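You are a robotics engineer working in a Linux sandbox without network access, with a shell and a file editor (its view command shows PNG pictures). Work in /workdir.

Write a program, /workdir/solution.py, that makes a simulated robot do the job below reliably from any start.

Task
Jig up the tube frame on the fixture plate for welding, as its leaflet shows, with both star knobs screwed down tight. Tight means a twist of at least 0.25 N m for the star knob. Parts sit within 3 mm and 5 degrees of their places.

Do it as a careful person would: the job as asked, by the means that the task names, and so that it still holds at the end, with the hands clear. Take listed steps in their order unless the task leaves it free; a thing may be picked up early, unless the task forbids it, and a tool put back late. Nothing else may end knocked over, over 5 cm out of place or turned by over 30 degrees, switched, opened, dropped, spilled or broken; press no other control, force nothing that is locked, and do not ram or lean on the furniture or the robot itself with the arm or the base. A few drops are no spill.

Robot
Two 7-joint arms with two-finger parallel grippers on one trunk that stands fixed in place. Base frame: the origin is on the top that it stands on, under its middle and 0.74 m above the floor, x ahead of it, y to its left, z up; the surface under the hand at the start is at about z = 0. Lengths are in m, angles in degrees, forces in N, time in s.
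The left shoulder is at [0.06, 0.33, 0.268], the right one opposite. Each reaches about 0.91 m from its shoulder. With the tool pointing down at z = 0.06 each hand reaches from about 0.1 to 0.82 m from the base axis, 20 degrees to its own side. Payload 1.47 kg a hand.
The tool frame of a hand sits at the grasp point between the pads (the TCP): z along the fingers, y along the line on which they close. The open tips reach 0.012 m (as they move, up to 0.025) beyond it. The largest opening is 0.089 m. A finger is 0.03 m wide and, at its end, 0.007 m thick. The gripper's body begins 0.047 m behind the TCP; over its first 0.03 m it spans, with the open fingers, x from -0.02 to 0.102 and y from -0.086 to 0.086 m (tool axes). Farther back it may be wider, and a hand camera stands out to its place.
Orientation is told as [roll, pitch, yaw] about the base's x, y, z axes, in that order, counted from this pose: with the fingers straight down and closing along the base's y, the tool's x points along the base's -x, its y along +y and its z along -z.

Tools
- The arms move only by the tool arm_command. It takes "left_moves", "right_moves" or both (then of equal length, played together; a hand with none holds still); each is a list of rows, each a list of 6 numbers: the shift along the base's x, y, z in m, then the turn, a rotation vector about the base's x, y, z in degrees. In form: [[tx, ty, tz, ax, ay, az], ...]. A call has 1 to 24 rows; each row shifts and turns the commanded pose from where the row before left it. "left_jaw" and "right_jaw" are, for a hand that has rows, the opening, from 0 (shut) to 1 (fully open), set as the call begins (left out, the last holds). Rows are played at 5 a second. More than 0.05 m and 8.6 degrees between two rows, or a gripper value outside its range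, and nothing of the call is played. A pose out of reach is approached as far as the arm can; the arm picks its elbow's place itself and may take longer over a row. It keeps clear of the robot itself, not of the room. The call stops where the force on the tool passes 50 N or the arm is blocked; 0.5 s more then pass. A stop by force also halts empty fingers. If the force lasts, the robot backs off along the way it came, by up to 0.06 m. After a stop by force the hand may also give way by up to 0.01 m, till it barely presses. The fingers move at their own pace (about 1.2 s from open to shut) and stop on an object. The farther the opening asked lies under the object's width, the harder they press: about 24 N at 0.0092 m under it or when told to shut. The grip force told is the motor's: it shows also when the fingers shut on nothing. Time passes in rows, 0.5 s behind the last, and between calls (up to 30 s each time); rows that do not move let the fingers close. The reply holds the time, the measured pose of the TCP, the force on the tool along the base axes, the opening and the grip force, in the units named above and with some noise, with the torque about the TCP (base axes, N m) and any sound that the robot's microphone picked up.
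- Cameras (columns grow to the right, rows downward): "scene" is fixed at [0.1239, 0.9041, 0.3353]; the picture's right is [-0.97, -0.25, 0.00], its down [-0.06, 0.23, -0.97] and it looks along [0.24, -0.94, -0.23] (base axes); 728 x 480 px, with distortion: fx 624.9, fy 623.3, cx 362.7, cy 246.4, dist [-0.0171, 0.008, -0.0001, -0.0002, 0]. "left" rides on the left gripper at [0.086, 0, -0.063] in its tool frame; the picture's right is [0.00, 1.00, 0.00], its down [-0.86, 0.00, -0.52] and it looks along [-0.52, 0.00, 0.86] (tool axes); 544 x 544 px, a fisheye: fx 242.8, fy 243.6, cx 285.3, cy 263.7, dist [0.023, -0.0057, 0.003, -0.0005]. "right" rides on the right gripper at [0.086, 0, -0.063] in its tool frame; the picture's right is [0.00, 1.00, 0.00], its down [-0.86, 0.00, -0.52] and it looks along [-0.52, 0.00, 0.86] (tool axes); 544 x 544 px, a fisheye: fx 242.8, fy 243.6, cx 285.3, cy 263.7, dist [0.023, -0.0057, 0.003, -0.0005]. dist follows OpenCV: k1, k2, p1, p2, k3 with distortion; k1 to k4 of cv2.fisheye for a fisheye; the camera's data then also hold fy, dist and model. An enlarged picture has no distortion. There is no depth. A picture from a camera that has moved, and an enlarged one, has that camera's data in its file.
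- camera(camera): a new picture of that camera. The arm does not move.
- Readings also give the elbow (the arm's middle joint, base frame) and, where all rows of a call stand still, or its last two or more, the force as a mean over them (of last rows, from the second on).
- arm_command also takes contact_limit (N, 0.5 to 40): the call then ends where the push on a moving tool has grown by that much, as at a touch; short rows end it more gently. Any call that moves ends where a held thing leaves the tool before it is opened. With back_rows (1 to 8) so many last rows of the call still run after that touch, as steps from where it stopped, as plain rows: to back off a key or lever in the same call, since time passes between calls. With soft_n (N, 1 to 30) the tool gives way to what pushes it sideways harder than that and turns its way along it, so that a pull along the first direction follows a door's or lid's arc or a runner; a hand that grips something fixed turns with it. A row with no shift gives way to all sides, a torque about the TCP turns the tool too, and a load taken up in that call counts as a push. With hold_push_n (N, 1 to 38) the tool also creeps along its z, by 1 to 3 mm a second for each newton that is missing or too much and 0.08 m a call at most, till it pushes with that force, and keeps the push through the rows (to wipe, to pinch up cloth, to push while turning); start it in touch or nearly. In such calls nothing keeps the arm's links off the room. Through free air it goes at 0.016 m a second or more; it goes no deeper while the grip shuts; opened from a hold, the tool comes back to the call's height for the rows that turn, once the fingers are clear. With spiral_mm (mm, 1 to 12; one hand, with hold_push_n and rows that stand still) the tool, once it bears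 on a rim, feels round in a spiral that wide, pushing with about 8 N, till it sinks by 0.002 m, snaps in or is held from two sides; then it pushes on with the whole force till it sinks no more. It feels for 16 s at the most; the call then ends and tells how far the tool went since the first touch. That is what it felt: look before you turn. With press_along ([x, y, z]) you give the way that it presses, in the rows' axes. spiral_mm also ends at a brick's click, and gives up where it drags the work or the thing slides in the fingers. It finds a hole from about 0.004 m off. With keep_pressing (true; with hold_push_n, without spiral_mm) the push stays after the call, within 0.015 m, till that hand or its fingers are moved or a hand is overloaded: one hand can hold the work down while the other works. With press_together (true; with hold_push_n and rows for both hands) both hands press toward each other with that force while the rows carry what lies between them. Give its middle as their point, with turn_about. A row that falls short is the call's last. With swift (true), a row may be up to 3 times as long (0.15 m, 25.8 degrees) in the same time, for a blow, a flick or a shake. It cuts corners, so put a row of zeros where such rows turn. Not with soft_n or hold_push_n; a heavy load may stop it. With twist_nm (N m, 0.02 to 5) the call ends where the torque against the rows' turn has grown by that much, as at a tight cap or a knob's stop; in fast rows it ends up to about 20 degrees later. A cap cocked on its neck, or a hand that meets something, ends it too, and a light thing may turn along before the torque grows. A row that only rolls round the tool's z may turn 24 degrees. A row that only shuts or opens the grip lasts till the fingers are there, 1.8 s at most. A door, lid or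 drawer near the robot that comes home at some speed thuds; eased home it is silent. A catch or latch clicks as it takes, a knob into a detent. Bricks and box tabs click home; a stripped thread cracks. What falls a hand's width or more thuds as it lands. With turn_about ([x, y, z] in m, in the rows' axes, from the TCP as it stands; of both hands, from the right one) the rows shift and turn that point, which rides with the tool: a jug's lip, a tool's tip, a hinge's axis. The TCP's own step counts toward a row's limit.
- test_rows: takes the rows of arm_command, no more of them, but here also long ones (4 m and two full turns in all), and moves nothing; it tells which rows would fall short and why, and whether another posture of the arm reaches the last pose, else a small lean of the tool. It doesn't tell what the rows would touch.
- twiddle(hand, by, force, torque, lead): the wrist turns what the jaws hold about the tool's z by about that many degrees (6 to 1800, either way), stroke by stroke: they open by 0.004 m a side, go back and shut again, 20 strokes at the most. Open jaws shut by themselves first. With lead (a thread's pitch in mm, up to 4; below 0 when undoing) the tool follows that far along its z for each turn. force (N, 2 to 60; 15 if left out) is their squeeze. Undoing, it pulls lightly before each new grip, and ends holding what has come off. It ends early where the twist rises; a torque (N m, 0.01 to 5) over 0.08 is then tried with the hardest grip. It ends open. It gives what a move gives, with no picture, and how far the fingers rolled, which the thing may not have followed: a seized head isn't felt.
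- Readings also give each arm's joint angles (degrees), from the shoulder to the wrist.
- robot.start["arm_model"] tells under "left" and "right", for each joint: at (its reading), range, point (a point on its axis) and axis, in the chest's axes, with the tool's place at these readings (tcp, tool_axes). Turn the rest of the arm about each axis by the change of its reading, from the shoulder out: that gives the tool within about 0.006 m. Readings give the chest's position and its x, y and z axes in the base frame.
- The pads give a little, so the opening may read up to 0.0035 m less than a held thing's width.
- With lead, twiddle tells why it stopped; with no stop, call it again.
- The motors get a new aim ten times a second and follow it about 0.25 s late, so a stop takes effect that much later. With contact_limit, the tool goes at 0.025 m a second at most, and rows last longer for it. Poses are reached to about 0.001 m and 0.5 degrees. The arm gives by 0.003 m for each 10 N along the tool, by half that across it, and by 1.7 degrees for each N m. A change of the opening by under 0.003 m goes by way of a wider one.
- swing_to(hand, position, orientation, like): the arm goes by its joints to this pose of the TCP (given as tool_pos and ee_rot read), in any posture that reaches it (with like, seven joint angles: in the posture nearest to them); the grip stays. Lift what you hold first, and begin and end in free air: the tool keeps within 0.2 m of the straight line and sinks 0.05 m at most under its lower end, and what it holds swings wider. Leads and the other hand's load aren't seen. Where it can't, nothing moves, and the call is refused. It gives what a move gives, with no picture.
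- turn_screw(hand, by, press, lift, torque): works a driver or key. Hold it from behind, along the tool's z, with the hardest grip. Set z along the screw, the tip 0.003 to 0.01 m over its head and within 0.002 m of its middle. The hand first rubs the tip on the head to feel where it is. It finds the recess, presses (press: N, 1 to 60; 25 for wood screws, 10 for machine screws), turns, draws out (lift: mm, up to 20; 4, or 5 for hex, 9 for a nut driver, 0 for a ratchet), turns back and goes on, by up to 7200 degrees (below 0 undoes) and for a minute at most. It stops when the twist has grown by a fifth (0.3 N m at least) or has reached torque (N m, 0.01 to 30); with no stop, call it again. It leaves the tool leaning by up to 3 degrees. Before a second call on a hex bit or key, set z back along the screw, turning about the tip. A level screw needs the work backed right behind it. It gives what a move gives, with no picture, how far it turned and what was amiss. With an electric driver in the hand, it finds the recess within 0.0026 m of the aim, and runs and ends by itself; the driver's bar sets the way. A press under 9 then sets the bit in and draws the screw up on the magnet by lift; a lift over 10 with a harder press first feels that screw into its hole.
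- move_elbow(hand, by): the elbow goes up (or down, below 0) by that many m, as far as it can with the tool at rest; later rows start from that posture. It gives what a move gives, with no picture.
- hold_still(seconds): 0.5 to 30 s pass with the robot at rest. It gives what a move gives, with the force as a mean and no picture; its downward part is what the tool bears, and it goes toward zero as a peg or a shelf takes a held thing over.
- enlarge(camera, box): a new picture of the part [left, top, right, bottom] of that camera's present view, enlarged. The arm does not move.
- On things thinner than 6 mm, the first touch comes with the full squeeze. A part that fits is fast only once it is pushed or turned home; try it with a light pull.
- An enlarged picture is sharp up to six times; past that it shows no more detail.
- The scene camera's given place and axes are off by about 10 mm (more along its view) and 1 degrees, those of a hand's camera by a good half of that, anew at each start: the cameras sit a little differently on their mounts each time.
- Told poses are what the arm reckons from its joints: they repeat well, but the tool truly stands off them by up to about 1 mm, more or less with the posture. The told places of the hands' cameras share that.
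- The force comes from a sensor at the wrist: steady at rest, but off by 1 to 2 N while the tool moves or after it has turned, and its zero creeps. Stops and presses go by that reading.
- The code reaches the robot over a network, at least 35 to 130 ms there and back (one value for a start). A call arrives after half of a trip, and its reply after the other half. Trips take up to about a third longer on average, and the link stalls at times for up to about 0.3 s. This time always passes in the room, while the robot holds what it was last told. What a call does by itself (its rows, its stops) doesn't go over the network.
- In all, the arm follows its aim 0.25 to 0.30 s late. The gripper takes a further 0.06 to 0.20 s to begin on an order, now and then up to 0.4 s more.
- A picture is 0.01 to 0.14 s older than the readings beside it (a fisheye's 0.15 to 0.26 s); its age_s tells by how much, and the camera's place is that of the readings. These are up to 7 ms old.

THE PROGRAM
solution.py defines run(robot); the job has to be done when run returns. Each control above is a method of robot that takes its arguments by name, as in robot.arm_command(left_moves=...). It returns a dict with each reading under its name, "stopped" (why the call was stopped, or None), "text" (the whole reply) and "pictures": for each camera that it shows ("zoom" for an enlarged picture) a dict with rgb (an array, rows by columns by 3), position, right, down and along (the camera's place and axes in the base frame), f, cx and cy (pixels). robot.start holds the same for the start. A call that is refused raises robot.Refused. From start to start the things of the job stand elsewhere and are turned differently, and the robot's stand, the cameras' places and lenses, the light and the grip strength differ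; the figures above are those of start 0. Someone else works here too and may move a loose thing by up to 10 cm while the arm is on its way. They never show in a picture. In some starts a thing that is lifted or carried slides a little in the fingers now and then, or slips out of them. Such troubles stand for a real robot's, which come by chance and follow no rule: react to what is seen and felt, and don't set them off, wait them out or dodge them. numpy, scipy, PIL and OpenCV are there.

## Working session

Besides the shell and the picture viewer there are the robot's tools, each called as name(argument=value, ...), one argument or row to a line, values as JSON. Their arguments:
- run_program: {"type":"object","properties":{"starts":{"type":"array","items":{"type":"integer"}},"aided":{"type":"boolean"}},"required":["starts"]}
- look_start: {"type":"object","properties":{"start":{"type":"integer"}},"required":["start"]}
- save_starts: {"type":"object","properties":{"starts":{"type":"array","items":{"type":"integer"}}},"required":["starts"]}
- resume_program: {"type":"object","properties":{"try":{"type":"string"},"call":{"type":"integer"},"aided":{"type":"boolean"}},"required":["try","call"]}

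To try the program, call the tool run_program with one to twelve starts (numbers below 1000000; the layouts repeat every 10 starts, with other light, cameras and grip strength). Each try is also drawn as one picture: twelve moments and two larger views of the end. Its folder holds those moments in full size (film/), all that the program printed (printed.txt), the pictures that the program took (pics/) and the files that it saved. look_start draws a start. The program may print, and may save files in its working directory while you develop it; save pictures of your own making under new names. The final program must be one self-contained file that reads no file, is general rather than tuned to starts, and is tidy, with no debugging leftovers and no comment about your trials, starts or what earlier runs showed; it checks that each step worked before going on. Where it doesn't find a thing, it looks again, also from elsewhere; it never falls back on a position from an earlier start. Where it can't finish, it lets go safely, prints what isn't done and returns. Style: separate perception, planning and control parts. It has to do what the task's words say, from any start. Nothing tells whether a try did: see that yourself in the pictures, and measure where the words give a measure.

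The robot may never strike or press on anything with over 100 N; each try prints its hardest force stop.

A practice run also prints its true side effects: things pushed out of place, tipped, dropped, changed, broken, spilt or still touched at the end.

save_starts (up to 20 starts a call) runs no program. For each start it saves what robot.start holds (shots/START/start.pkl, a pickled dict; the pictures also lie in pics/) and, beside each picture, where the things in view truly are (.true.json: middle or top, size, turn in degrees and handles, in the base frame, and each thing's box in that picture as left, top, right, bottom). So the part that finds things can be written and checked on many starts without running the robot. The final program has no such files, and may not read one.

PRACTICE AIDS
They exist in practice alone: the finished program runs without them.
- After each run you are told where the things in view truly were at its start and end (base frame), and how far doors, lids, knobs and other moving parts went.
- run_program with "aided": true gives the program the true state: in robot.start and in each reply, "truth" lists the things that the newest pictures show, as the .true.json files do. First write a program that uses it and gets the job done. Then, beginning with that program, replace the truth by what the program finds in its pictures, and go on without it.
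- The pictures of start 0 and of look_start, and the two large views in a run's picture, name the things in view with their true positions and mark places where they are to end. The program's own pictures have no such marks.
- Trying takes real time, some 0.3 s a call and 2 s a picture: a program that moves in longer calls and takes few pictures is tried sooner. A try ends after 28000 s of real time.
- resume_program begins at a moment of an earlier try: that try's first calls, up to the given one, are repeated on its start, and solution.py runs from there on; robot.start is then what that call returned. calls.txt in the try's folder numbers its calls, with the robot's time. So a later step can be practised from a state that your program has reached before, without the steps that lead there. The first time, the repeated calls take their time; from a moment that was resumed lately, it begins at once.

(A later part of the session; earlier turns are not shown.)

View /workdir/dev/sheet_scene.png

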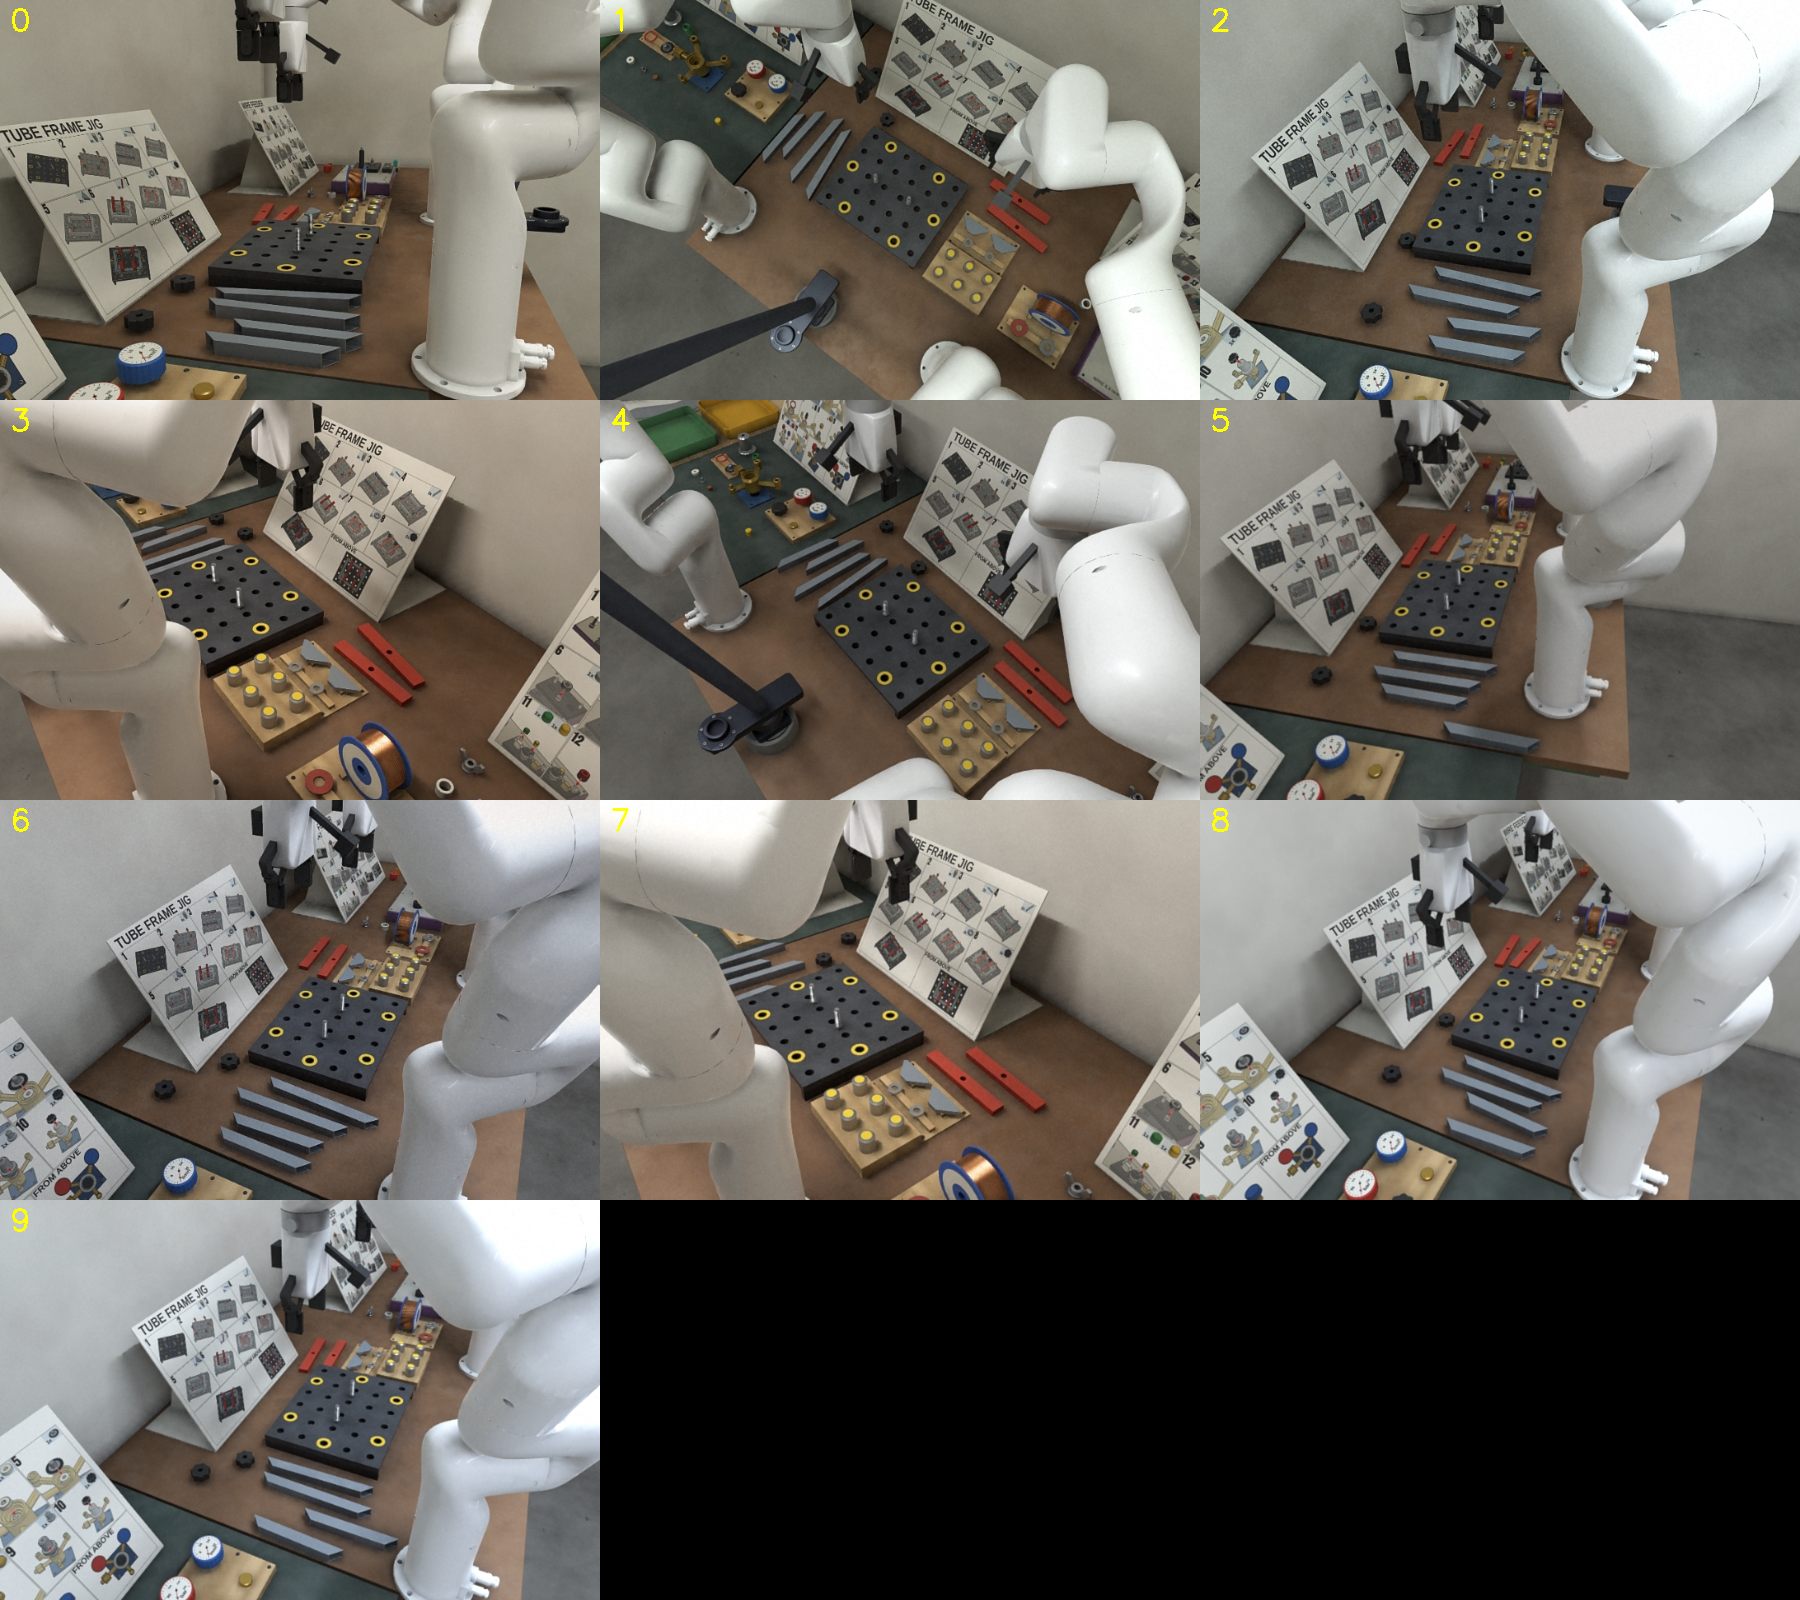

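View /workdir/dev/sheet_left.png

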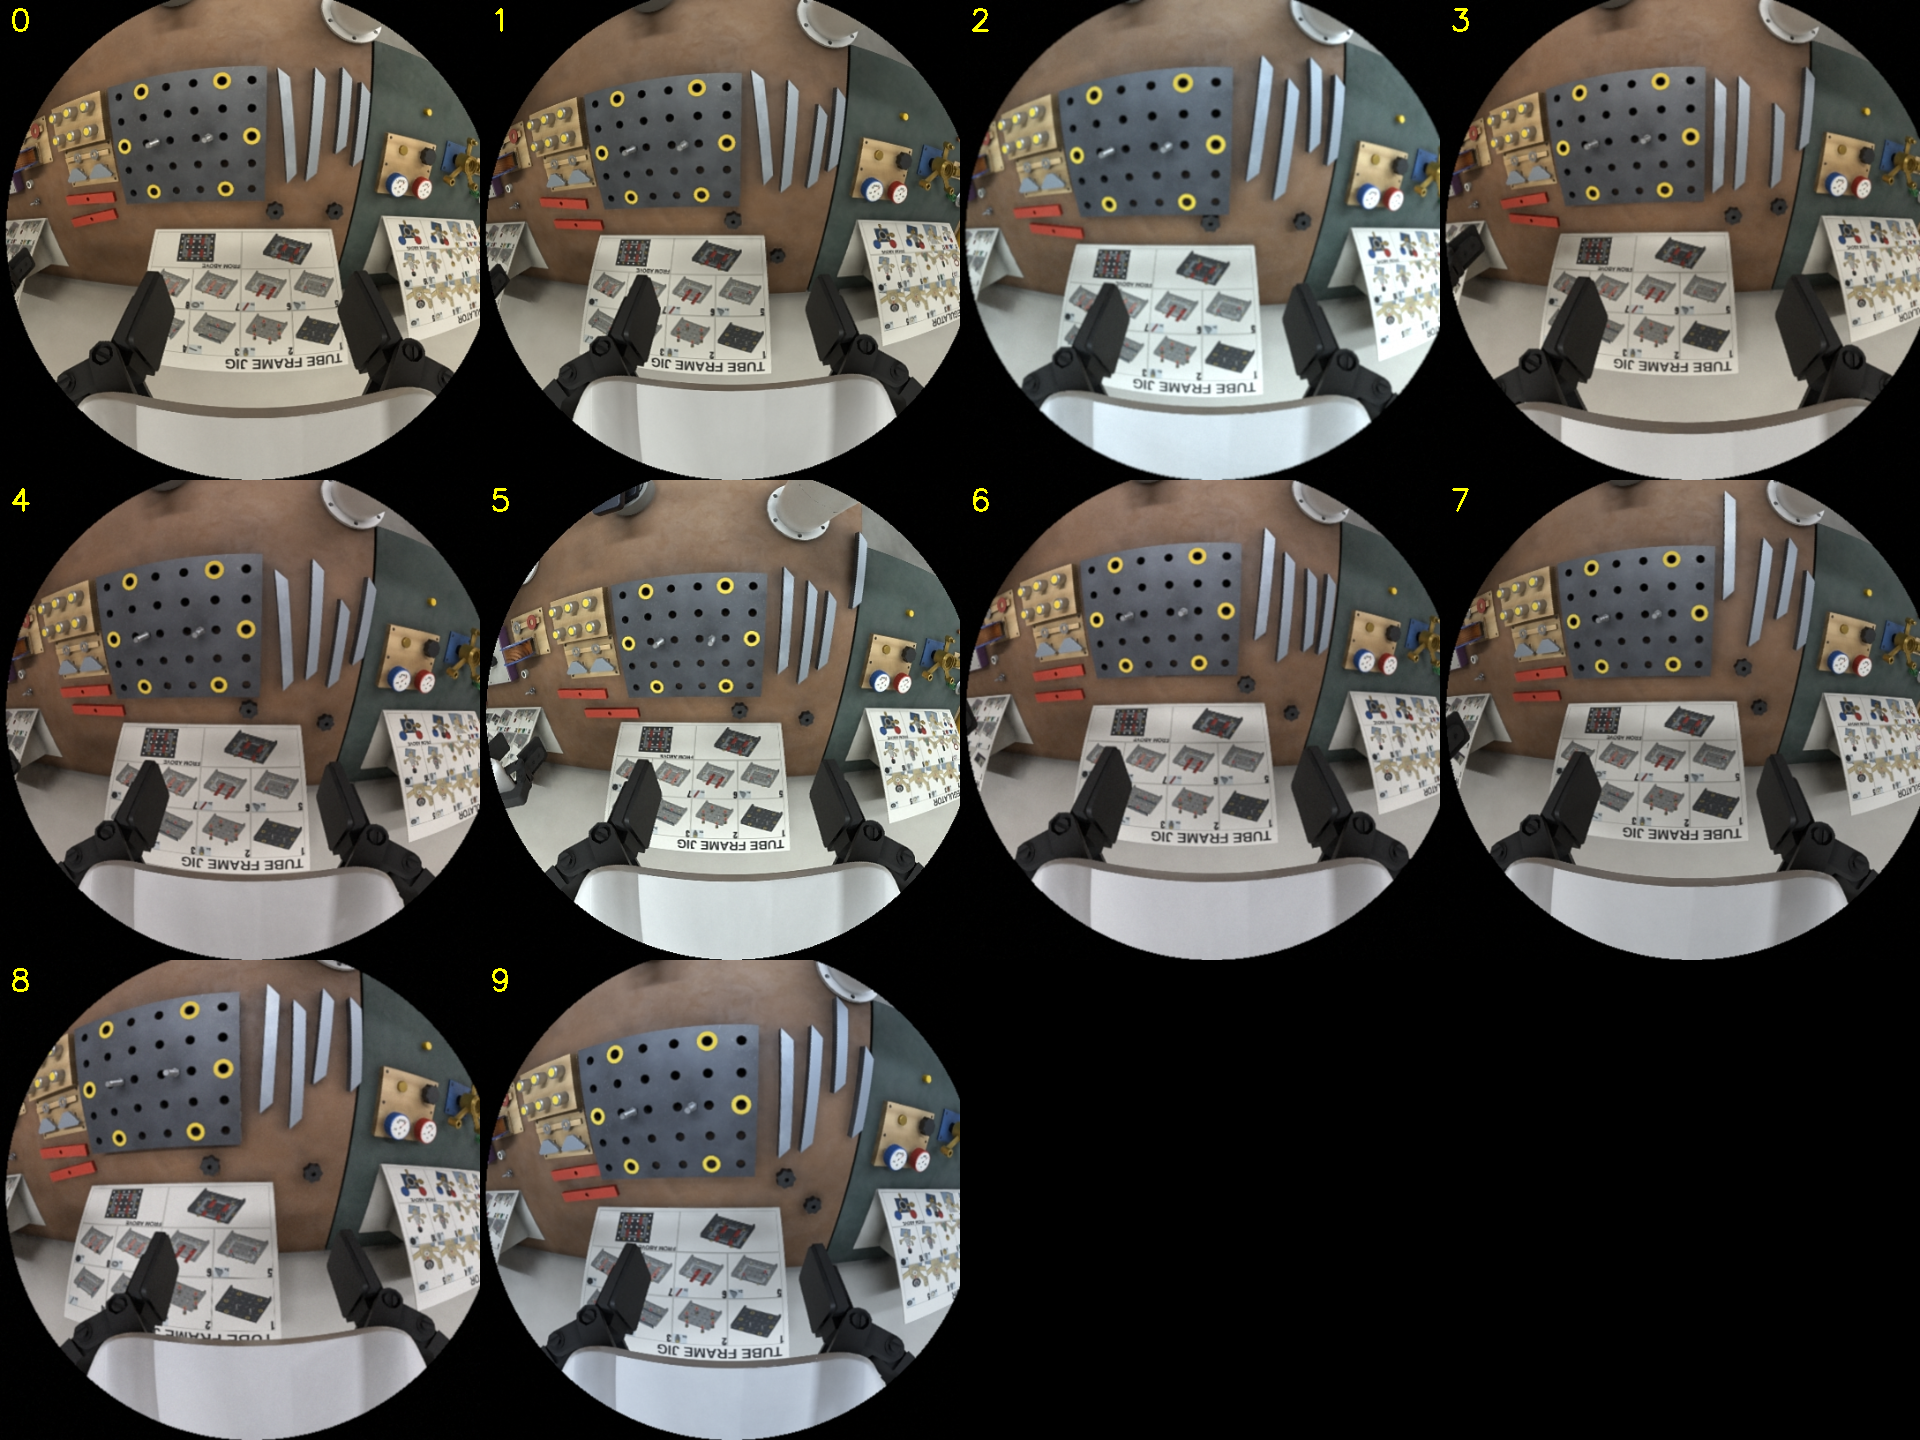

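```bash
cd /workdir; cat > solution.py <<'E'
import numpy as np, cv2, pickle
def run(robot):
    r=robot.arm_command(left_moves=[[-0.01,-0.03,0,0,0,0]]*4, right_moves=[[0,-0.02,0,0,0,0]]*4)
    print(r['text']); print(list(r['pictures']))
    r=robot.camera(camera='left')
    print(r['text']); print(list(r['pictures']))
    print({k:v for k,v in r.items() if k not in('pictures','text')})
    for box in ([190,250,300,360],[270,250,380,360],[190,320,300,430],[270,320,380,430],[180,240,400,440],[170,60,400,260]):
        r=robot.enlarge(camera='left',box=box)
        print(r['text']); print({k:(v if k!='rgb' else v.shape) for k,v in r['pictures']['zoom'].items()})
    for box in ([0,130,130,260],[90,130,230,260],[20,230,160,380],[110,200,260,380]):
        r=robot.enlarge(camera='scene',box=box)
E
```

```text
(no output)
```

run_program(
  starts=[0],
  aided=true,
)

```text
start 0: the program ran to its end; ended at 2 s after 12 calls; force stops 0; side effects: none; picture: runs/003_start0/film.png
truly, at the start (base frame, m): stop pin middle [0.227, -0.19, 0.029], turned -90.0 degrees; stop pin middle [0.227, -0.242, 0.029], turned -90.0 degrees; stop pin middle [0.227, -0.294, 0.029], turned -90.0 degrees; stop pin middle [0.279, -0.19, 0.029], turned -90.0 degrees; stop pin middle [0.279, -0.242, 0.029], turned -90.0 degrees; stop pin middle [0.279, -0.294, 0.029], turned -90.0 degrees; long tube middle [0.309, 0.207, 0.01], turned 7.0 degrees; short tube middle [0.27, 0.313, 0.01], turned 0.0 degrees; corner gusset middle [0.373, -0.202, 0.016], turned -90.0 degrees; clamp bar middle [0.441, -0.27, 0.006], turned -1.0 degrees; clamp washer middle [0.334, -0.21, 0.014], turned -90.0 degrees; long tube middle [0.304, 0.26, 0.01], turned -1.0 degrees; short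 tube middle [0.292, 0.354, 0.01], turned 0.0 degrees; corner gusset middle [0.373, -0.282, 0.016], turned -90.0 degrees; clamp bar middle [0.498, -0.279, 0.006], turned 8.0 degrees; clamp washer middle [0.334, -0.266, 0.014], turned -92.0 degrees
truly, at the end (base frame, m): stop pin middle [0.227, -0.19, 0.029], turned -90.0 degrees; stop pin middle [0.227, -0.242, 0.029], turned -90.0 degrees; stop pin middle [0.227, -0.294, 0.029], turned -90.0 degrees; stop pin middle [0.279, -0.19, 0.029], turned -90.0 degrees; stop pin middle [0.279, -0.242, 0.029], turned -90.0 degrees; stop pin middle [0.279, -0.294, 0.029], turned -90.0 degrees; long tube middle [0.309, 0.207, 0.01], turned 7.0 degrees; short tube middle [0.27, 0.313, 0.01], turned 0.0 degrees; corner gusset middle [0.373, -0.202, 0.016], turned -90.0 degrees; clamp bar middle [0.441, -0.27, 0.006], turned -1.0 degrees; clamp washer middle [0.334, -0.21, 0.014], turned -90.0 degrees; long tube middle [0.304, 0.26, 0.01], turned -1.0 degrees; short tube middle [0.292, 0.354, 0.01], turned 0.0 degrees; corner gusset middle [0.373, -0.282, 0.016], turned -90.0 degrees; clamp bar middle [0.498, -0.279, 0.006], turned 8.0 degrees; clamp washer middle [0.334, -0.266, 0.014], turned -92.0 degrees
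long tube', 'centre': [0.304, 0.26, 0.01], 'size': [0.223, 0.02, 0.02], 'yaw': -1.0, 'tilt': 0, 'foot_top_z': [0.0, 0.02]}, {'name': 'short tube', 'centre': [0.292, 0.354, 0.01], 'size': [0.173, 0.02, 0.02], 'yaw': 0.0, 'tilt': 0, 'foot_top_z': [0.0, 0.02]}, {'name': 'corner gusset', 'centre': [0.373, -0.282, 0.016], 'size': [0.072, 0.032, 0.008], 'yaw': -90.0, 'tilt': 0, 'foot_top_z': [0.012, 0.02]}, {'name': 'clamp bar', 'centre': [0.498, -0.279, 0.006], 'size': [0.025, 0.172, 0.012], 'yaw': 8.0, 'tilt': 0, 'foot_top_z': [0.0, 0.012]}, {'name': 'clamp washer', 'centre': [0.334, -0.266, 0.014], 'size': [0.024, 0.024, 0.004], 'yaw': -92.0, 'tilt': 0, 'foot_top_z': [0.012, 0.016]}]}
4.49 times; it has an f, cx and cy of its own
{'position': array([0.238 , 0.0233, 0.4261]), 'right': array([8.0e-04, 1.0e+00, 3.1e-03]), 'down': array([ 0.8557, -0.0023,  0.5175]), 'along': array([ 0.5175,  0.0023, -0.8557]), 'f': 1090.6, 'cx': 474.5, 'cy': 65.2, 'age_s': 0.207, 'rgb': (544, 544, 3)}
4.49 times; it has an f, cx and cy of its own
{'position': array([0.238 , 0.0235, 0.4261]), 'right': array([8.0e-04, 1.0e+00, 2.7e-03]), 'down': array([ 0.8557, -0.0021,  0.5175]), 'along': array([ 0.5175,  0.0019, -0.8557]), 'f': 1090.6, 'cx': 72.0, 'cy': 65.2, 'age_s': 0.2, 'rgb': (544, 544, 3)}
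3.62 times; it has an f, cx and cy of its own
{'position': array([0.2381, 0.0236, 0.4262]), 'right': array([7.0e-04, 1.0e+00, 2.2e-03]), 'down': array([ 0.8557, -0.0017,  0.5175]), 'along': array([ 0.5176,  0.0015, -0.8557]), 'f': 879.3, 'cx': 456.2, 'cy': -207.2, 'age_s': 0.193, 'rgb': (544, 544, 3)}
3.62 times; it has an f, cx and cy of its own
{'position': array([0.2381, 0.0237, 0.4263]), 'right': array([6.0e-04, 1.0e+00, 1.9e-03]), 'down': array([ 0.8557, -0.0015,  0.5175]), 'along': array([ 0.5175,  0.0014, -0.8557]), 'f': 880.1, 'cx': 89.8, 'cy': -207.4, 'age_s': 0.209, 'rgb': (544, 544, 3)}
1.88 times; it has an f, cx and cy of its own
{'position': array([0.2384, 0.0238, 0.4263]), 'right': array([3.0e-04, 1.0e+00, 1.8e-03]), 'down': array([ 0.8557, -0.0012,  0.5175]), 'along': array([ 0.5175,  0.0014, -0.8557]), 'f': 457.5, 'cx': 258.1, 'cy': 77.0, 'age_s': 0.202, 'rgb': (544, 544, 3)}
1.64 times; it has an f, cx and cy of its own
{'position': array([0.2384, 0.0239, 0.4263]), 'right': array([2.0e-04, 1.0e+00, 1.7e-03]), 'down': array([ 0.8558, -0.0011,  0.5174]), 'along': array([ 0.5174,  0.0014, -0.8558]), 'f': 399.3, 'cx': 272.7, 'cy': 515.1, 'age_s': 0.196, 'rgb': (544, 544, 3)}
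```

```bash
cd /workdir; ls runs/003_start0 runs/003_start0/pics; cat runs/003_start0/calls.txt; head -c 2500 runs/003_start0/printed.txt; python3 - <<'E'
import cv2,glob,numpy as np
fs=sorted(glob.glob('/workdir/runs/003_start0/pics/*zoom*.png'))
print(fs)
ims=[cv2.imread(f) for f in fs]
print([i.shape for i in ims])
a=[cv2.rotate(i,cv2.ROTATE_180) for i in ims[:4]]
cv2.imwrite('/workdir/dev/leaf.png',cv2.resize(np.vstack([np.hstack([a[3],a[2]]),np.hstack([a[1],a[0]])]),None,fx=1.5,fy=1.5,interpolation=cv2.INTER_CUBIC))
E
```

```text
runs/003_start0:
calls.txt
film
film.png
pics
printed.txt
solution.py

runs/003_start0/pics:
000_left.json
000_left.png
000_right.json
000_right.png
000_scene.json
000_scene.png
002_left.json
002_left.png
003_zoom.json
003_zoom.png
004_zoom.json
004_zoom.png
005_zoom.json
005_zoom.png
006_zoom.json
006_zoom.png
007_zoom.json
007_zoom.png
008_zoom.json
008_zoom.png
009_zoom.json
009_zoom.png
010_zoom.json
010_zoom.png
011_zoom.json
011_zoom.png
012_zoom.json
012_zoom.png
1 1.4 s arm_command
2 1.4 s camera
3 1.5 s enlarge
4 1.6 s enlarge
5 1.6 s enlarge
6 1.7 s enlarge
7 1.7 s enlarge
8 1.8 s enlarge
9 1.9 s enlarge
10 1.9 s enlarge
11 2.0 s enlarge
12 2.0 s enlarge
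t: 1.4
left_tool_pos: [0.3239, 0.0224, 0.3618]
left_ee_rot: [0.2, 0.0, 0.0]
left_contact_force: [0.0, 0.1, 0.2]
left_moment: [-0.03, 0.0, 0.0]
left_opening: 0.0887
left_finger_force: 0.1
left_joint angles: [58.1, -13.9, -7.4, 109.3, -1.9, 84.5, -128.9]
left_elbow: [0.0549, 0.35, 0.5651]
right_tool_pos: [0.4111, -0.2923, 0.2906]
right_ee_rot: [0.1, 0.0, 0.1]
right_contact_force: [-0.3, -0.2, 0.1]
right_moment: [0.03, -0.03, 0.0]
right_opening: 0.0887
right_finger_force: 0.1
right_joint angles: [71.0, -42.1, -48.2, 128.4, -30.1, 83.5, -145.1]
right_elbow: [0.0408, -0.504, 0.5088]
left joints allow a turn about the tool's z of: [50.0, -310.0]
right joints allow a turn about the tool's z of: [350.0, -70.0]
chest position: [-0.0002, -0.0001, 0.268]
chest axes: [[1.0, 0.0, 0.0], [0.0, 1.0, 0.0], [0.0, 0.0, 1.0]]
[]
taken
['left']
{'stopped': None, 'taken': '', 'truth': [{'name': 'stop pin', 'centre': [0.227, -0.19, 0.029], 'size': [0.025, 0.025, 0.045], 'yaw': -90.0, 'tilt': 0, 'foot_top_z': [0.006, 0.051]}, {'name': 'stop pin', 'centre': [0.227, -0.242, 0.029], 'size': [0.025, 0.025, 0.045], 'yaw': -90.0, 'tilt': 0, 'foot_top_z': [0.006, 0.051]}, {'name': 'stop pin', 'centre': [0.227, -0.294, 0.029], 'size': [0.025, 0.025, 0.045], 'yaw': -90.0, 'tilt': 0, 'foot_top_z': [0.006, 0.051]}, {'name': 'stop pin', 'centre': [0.279, -0.19, 0.029], 'size': [0.025, 0.025, 0.045], 'yaw': -90.0, 'tilt': 0, 'foot_top_z': [0.006, 0.051]}, {'name': 'stop pin', 'centre': [0.279, -0.242, 0.029], 'size': [0.025, 0.025, 0.045], 'yaw': -90.0, 'tilt': 0, 'foot_top_z': [0.006, 0.051]}, {'name': 'stop pin', 'centre': [0.279, -0.294, 0.029], 'size': [0.025, 0.025, 0.045], 'yaw': -90.0, 'tilt': 0, 'foot_top_z': [0.006, 0.051]}, {'name': 'long tube', 'centre': [0.309, 0.207, 0.01], 'size': [0.223, 0.02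, 0.02], 'yaw': 7.0, 'tilt': 0, 'foot_top_z': [0.0, 0.02]}, {'name': 'short tube', 'centre': [0.27, 0.313, 0.01], 'size': [0.173, 0.02, 0.02], 'yaw': 0.0, 'tilt': 0, 'foot_top_z': [0.0, 0.02]}, {'name': 'corner gusset', 'centre': [0.373, -0.202, 0.016], 'size': [0.072, 0.032, 0.008], 'yaw': -90.0, 'tilt': 0, 'foot_top_z': [0.012, 0.02]}, {'name': 'clamp bar', 'centre': [0.441, -0.27, 0.006], 'size': [0.025, 0.172, 0.012], 'yaw': -1.0, 'tilt': 0, 'foot_top_z': [0.0, 0.012]}, {'name': 'clamp washer', 'centre': [0.334, -0.21, 0.014], 'size': [0.024, 0.024, 0.004], 'yaw': -90.0, 'tilt': 0, 'foot_top_z': [0.012, 0.016]}, {'name': 'long tube', 'centre': [0.304, 0.26, 0.01], 'size': [0.223, 0.02, ['/workdir/runs/003_start0/pics/003_zoom.png', '/workdir/runs/003_start0/pics/004_zoom.png', '/workdir/runs/003_start0/pics/005_zoom.png', '/workdir/runs/003_start0/pics/006_zoom.png', '/workdir/runs/003_start0/pics/007_zoom.png', '/workdir/runs/003_start0/pics/008_zoom.png', '/workdir/runs/003_start0/pics/009_zoom.png', '/workdir/runs/003_start0/pics/010_zoom.png', '/workdir/runs/003_start0/pics/011_zoom.png', '/workdir/runs/003_start0/pics/012_zoom.png']
[(544, 544, 3), (544, 544, 3), (544, 544, 3), (544, 544, 3), (544, 544, 3), (544, 544, 3), (479, 728, 3), (479, 728, 3), (479, 728, 3), (479, 728, 3)]
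```

View /workdir/dev/leaf.png

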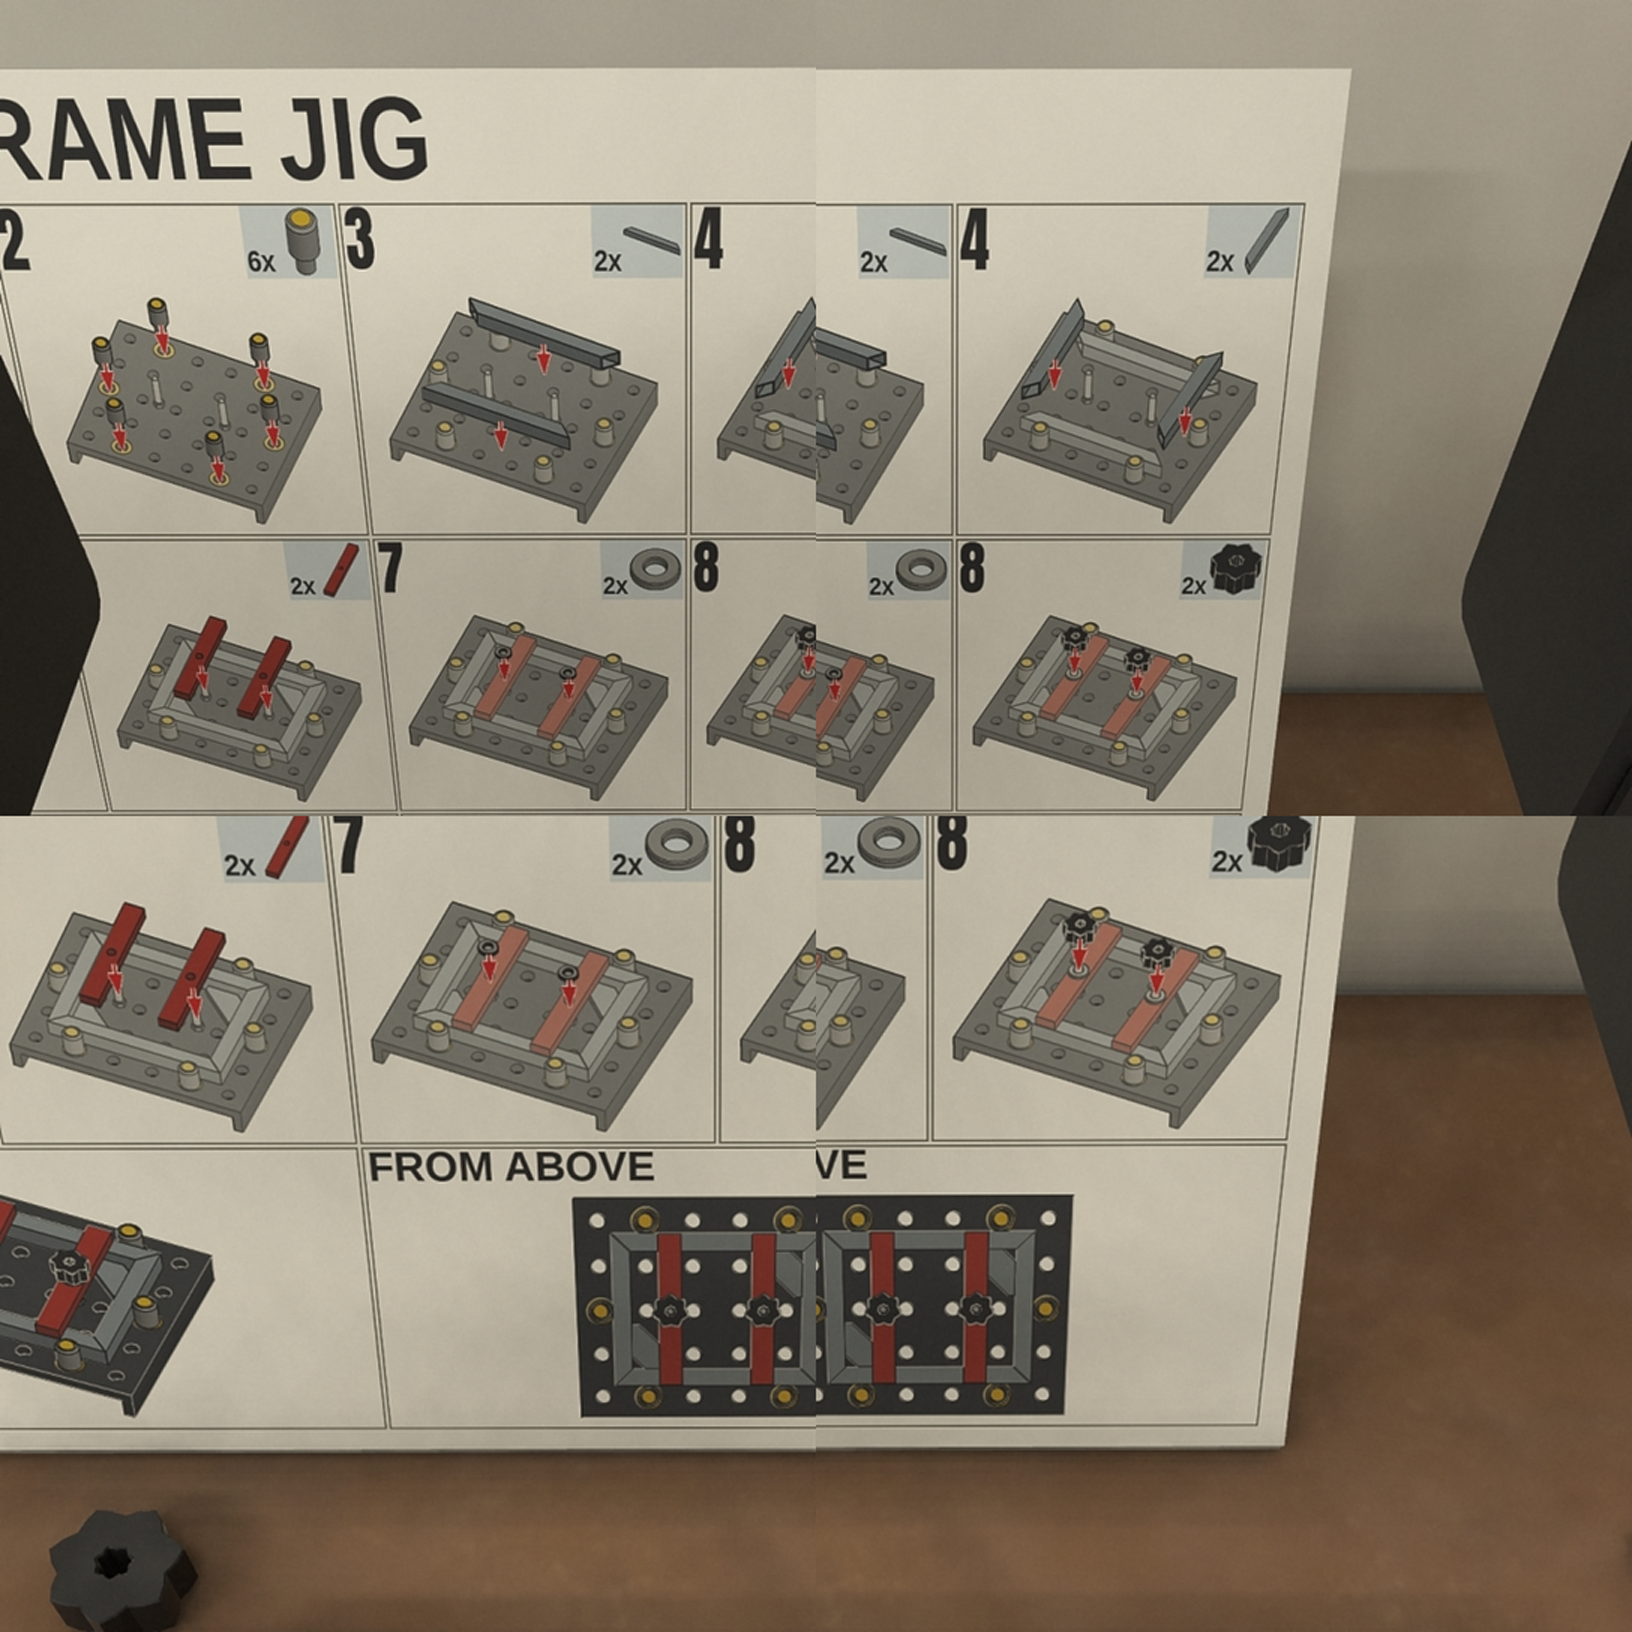

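View /workdir/runs/003_start0/film.png

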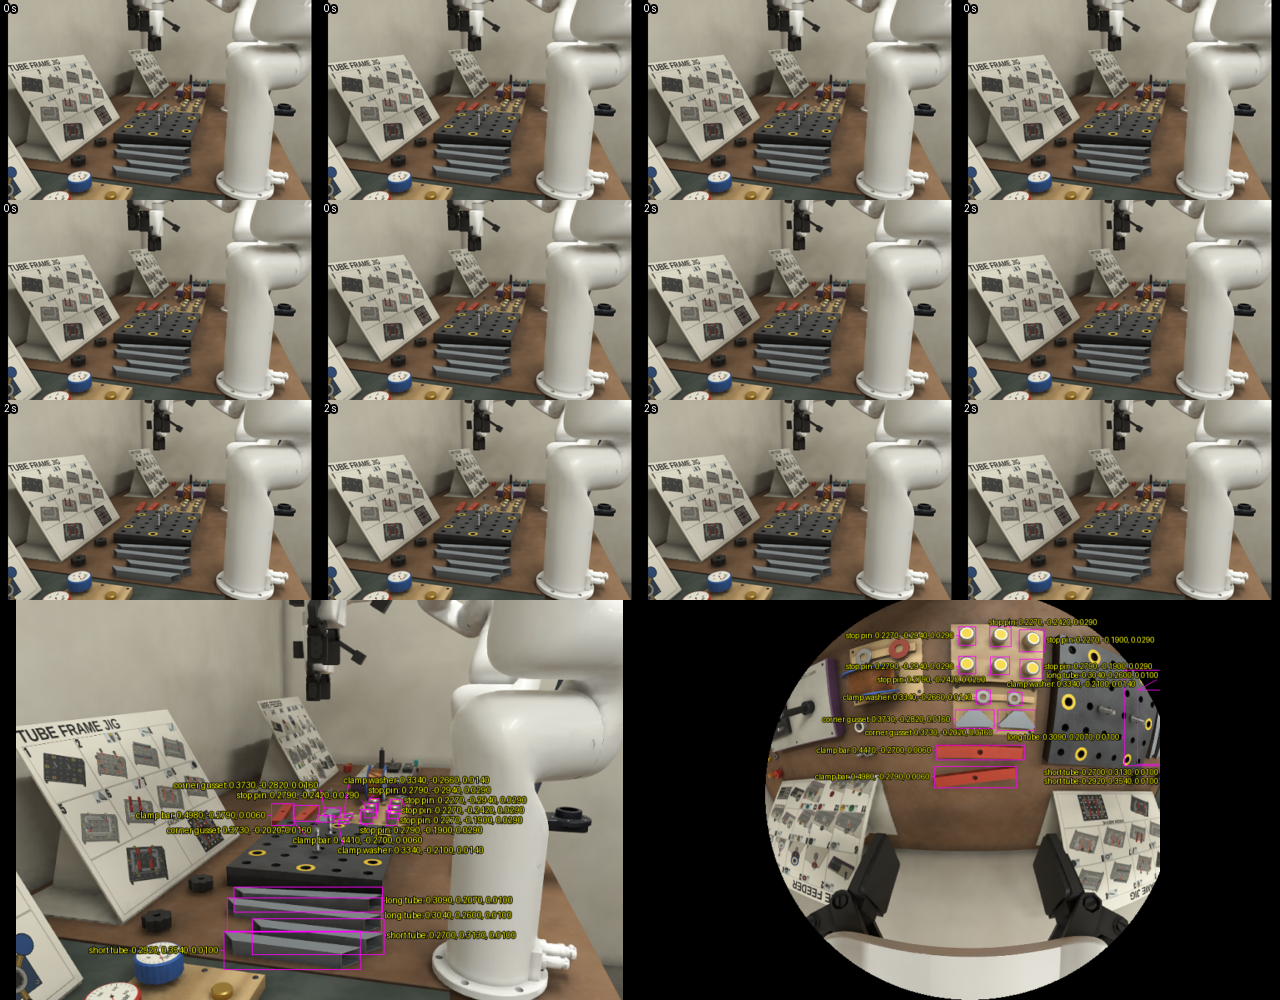

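```bash
cd /workdir; cat > dev/mini.py <<'E'
import numpy as np, cv2, pickle, time
from scipy.spatial.transform import Rotation as Rot
R0=np.diag([-1.,1,-1])
def rot(rpy): return Rot.from_euler('xyz',rpy,degrees=True).as_matrix()@R0
def project(p,P):
    P=np.atleast_2d(P)-p['position']
    c=P@np.array([p['right'],p['down'],p['along']]).T
    if p.get('model')=='fisheye':
        r=np.hypot(c[:,0],c[:,1])+1e-12; th=np.arctan2(r,c[:,2]); k=p['dist']
        d=th*(1+k[0]*th**2+k[1]*th**4+k[2]*th**6+k[3]*th**8)
        return np.c_[p['cx']+p['f']*d*c[:,0]/r,p['cy']+p['fy']*d*c[:,1]/r]
    return np.c_[p['cx']+p['f']*c[:,0]/c[:,2],p['cy']+p.get('fy',p['f'])*c[:,1]/c[:,2]]
class Bot:
    def __init__(s,robot):
        s.r=robot; s.last=robot.start
        s.p={h:np.array(robot.start[h+'_tool_pos']) for h in('left','right')}
        s.R={h:rot(robot.start[h+'_ee_rot']) for h in('left','right')}
    def go(s,h,p,rpy=(0,0,0),step=0.04,**kw):
        p=np.array(p,float); R=rot(rpy)
        d=p-s.p[h]; w=Rot.from_matrix(R@s.R[h].T).as_rotvec(degrees=True)
        n=int(max(1,np.ceil(np.linalg.norm(d)/step),np.ceil(np.linalg.norm(w)/8)))
        rows=[list(d/n)+list(w/n)]*n+[[0]*6]*2
        for i in range(0,len(rows),24):
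            s.last=s.r.arm_command(**{h+'_moves':rows[i:i+24]},**kw)
        s.p[h]=p; s.R[h]=R
        print(h,p,rpy,'->',s.last[h+'_tool_pos'],s.last[h+'_ee_rot'],s.last['stopped'],s.last['t'])
        return s.last
    def zoom(s,h,pic,P,half):
        u,v=project(pic,P)[0]
        return s.r.enlarge(camera=h,box=[int(u-half),int(v-half),int(u+half),int(v+half)])
E
cat dev/mini.py > solution.py; cat >> solution.py <<'E'
def run(robot):
    b=Bot(robot)
    b.go('left',[0.45,0.05,0.25])
    pic=robot.camera(camera='left')['pictures']['left']
    b.zoom('left',pic,[0.55,-0.06,0.04],45)
    b.zoom('left',pic,[0.60,0.18,0.11],45)
    b.zoom('left',pic,[0.55,0.11,0.04],45)
    b.go('left',[0.30,0.0,0.2],(0,30,0))
    pic=robot.camera(camera='left')['pictures']['left']
    b.zoom('left',pic,[0.31,0.0,0.03],150)
    b.go('left',[0.34,0.05,0.10],(0,0,0))
    pic=robot.camera(camera='left')['pictures']['left']
    b.zoom('left',pic,[0.31,0.05,0.05],60)
    b.zoom('left',pic,[0.41,0.075,0.03],45)
    b.go('left',[0.40,0.25,0.10],(0,0,0))
    pic=robot.camera(camera='left')['pictures']['left']
    b.zoom('left',pic,[0.47,0.16,0.01],45)
    b.zoom('left',pic,[0.41,0.24,0.01],80)
    b.go('right',[0.33,-0.24,0.12],(0,0,0))
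    pic=robot.camera(camera='right')['pictures']['right']
    b.zoom('right',pic,[0.36,-0.24,0.015],90)
    b.go('right',[0.43,-0.24,0.10],(0,0,0))
    pic=robot.camera(camera='right')['pictures']['right']
    b.zoom('right',pic,[0.37,-0.24,0.015],120)
    b.zoom('right',pic,[0.47,-0.27,0.015],120)
    b.go('right',[0.28,-0.30,0.10],(0,0,60))
    pic=robot.camera(camera='right')['pictures']['right']
    b.zoom('right',pic,[0.35,-0.24,0.015],80)
    b.zoom('right',pic,[0.27,-0.24,0.03],100)
    b.zoom('right',pic,[0.31,-0.05,0.03],80)
    for box in ([330,270,400,320],[240,280,330,350]):
        r=robot.enlarge(camera='scene',box=box)
E
cat > dev/tile.py <<'E'
import cv2,glob,sys,numpy as np,os
def tile(fs,out,n=3,sz=544):
    ims=[]
    for f in fs:
        im=cv2.imread(f); s=sz/max(im.shape[:2]); im=cv2.resize(im,None,fx=s,fy=s,interpolation=cv2.INTER_AREA if s<1 else cv2.INTER_CUBIC)
        c=np.zeros((sz,sz,3),np.uint8); c[:im.shape[0],:im.shape[1]]=im[:sz,:sz]
        cv2.putText(c,os.path.basename(f)[:-4],(5,20),0,0.6,(0,255,255),2); ims.append(c)
    while len(ims)%n: ims.append(ims[0]*0)
    cv2.imwrite(out,np.vstack([np.hstack(ims[i:i+n]) for i in range(0,len(ims),n)]))
if __name__=='__main__':
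    tile(sys.argv[4:],sys.argv[1],int(sys.argv[2]),int(sys.argv[3]))
E
```

```text
(no output)
```

run_program(
  starts=[0],
)

```text
start 0: the program ran to its end; ended at 15 s after 30 calls; force stops 0; side effects: none; picture: runs/004_start0/film.png
truly, at the start (base frame, m): stop pin middle [0.227, -0.19, 0.029], turned -90.0 degrees; stop pin middle [0.227, -0.242, 0.029], turned -90.0 degrees; stop pin middle [0.227, -0.294, 0.029], turned -90.0 degrees; stop pin middle [0.279, -0.19, 0.029], turned -90.0 degrees; stop pin middle [0.279, -0.242, 0.029], turned -90.0 degrees; stop pin middle [0.279, -0.294, 0.029], turned -90.0 degrees; long tube middle [0.309, 0.207, 0.01], turned 7.0 degrees; short tube middle [0.27, 0.313, 0.01], turned 0.0 degrees; corner gusset middle [0.373, -0.202, 0.016], turned -90.0 degrees; clamp bar middle [0.441, -0.27, 0.006], turned -1.0 degrees; clamp washer middle [0.334, -0.21, 0.014], turned -90.0 degrees; long tube middle [0.304, 0.26, 0.01], turned -1.0 degrees; short tube middle [0.292, 0.354, 0.01], turned 0.0 degrees; corner gusset middle [0.373, -0.282, 0.016], turned -90.0 degrees; clamp bar middle [0.498, -0.279, 0.006], turned 8.0 degrees; clamp washer middle [0.334, -0.266, 0.014], turned -92.0 degrees
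truly, at the end (base frame, m): stop pin middle [0.227, -0.19, 0.029], turned -90.0 degrees; stop pin middle [0.227, -0.242, 0.029], turned -90.0 degrees; stop pin middle [0.227, -0.294, 0.029], turned -90.0 degrees; stop pin middle [0.279, -0.19, 0.029], turned -90.0 degrees; stop pin middle [0.279, -0.242, 0.029], turned -90.0 degrees; stop pin middle [0.279, -0.294, 0.029], turned -90.0 degrees; long tube middle [0.309, 0.207, 0.01], turned 7.0 degrees; short tube middle [0.27, 0.313, 0.01], turned 0.0 degrees; corner gusset middle [0.373, -0.202, 0.016], turned -90.0 degrees; clamp bar middle [0.441, -0.27, 0.006], turned -1.0 degrees; clamp washer middle [0.334, -0.21, 0.014], turned -90.0 degrees; long tube middle [0.304, 0.26, 0.01], turned -1.0 degrees; short tube middle [0.292, 0.354, 0.01], turned 0.0 degrees; corner gusset middle [0.373, -0.282, 0.016], turned -90.0 degrees; clamp bar middle [0.498, -0.279, 0.006], turned 8.0 degrees; clamp washer middle [0.334, -0.266, 0.014], turned -92.0 degrees
left [0.45 0.05 0.25] (0, 0, 0) -> [0.45, 0.0494, 0.2501] [0.1, 0.0, 0.0] None 2.0
left [0.3 0.  0.2] (0, 30, 0) -> [0.3, -0.0004, 0.2006] [-0.2, 30.1, 0.0] None 4.2
left [0.34 0.05 0.1 ] (0, 0, 0) -> [0.3397, 0.0494, 0.1003] [-0.1, 0.1, 0.2] None 6.1
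left [0.4  0.25 0.1 ] (0, 0, 0) -> [0.3998, 0.2499, 0.1004] [-0.1, 0.1, 0.0] None 8.4
right [ 0.33 -0.24  0.12] (0, 0, 0) -> [0.3297, -0.2406, 0.12] [0.0, 0.0, 0.1] None 10.6
right [ 0.43 -0.24  0.1 ] (0, 0, 0) -> [0.4297, -0.2406, 0.0998] [0.0, 0.0, 0.0] None 12.2
right [ 0.28 -0.3   0.1 ] (0, 0, 60) -> [0.2804, -0.3008, 0.1002] [0.0, 0.0, 59.9] None 15.0
```

```bash
cd /workdir; ls runs/004_start0/pics/*.png | tr '\n' ' '; fs=$(ls runs/004_start0/pics/*zoom.png); python3 dev/tile.py dev/a.png 3 600 $(echo $fs | cut -d' ' -f1-9);  python3 dev/tile.py dev/b.png 3 600 $(echo $fs | cut -d' ' -f10-)
```

```text
runs/004_start0/pics/000_left.png runs/004_start0/pics/000_right.png runs/004_start0/pics/000_scene.png runs/004_start0/pics/002_left.png runs/004_start0/pics/003_zoom.png runs/004_start0/pics/004_zoom.png runs/004_start0/pics/005_zoom.png runs/004_start0/pics/007_left.png runs/004_start0/pics/008_zoom.png runs/004_start0/pics/011_left.png runs/004_start0/pics/012_zoom.png runs/004_start0/pics/013_zoom.png runs/004_start0/pics/015_left.png runs/004_start0/pics/016_zoom.png runs/004_start0/pics/017_zoom.png runs/004_start0/pics/019_right.png runs/004_start0/pics/020_zoom.png runs/004_start0/pics/023_right.png runs/004_start0/pics/024_zoom.png runs/004_start0/pics/025_zoom.png runs/004_start0/pics/027_right.png runs/004_start0/pics/028_zoom.png runs/004_start0/pics/029_zoom.png runs/004_start0/pics/030_zoom.png runs/004_start0/pics/031_zoom.png runs/004_start0/pics/032_zoom.png 
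```

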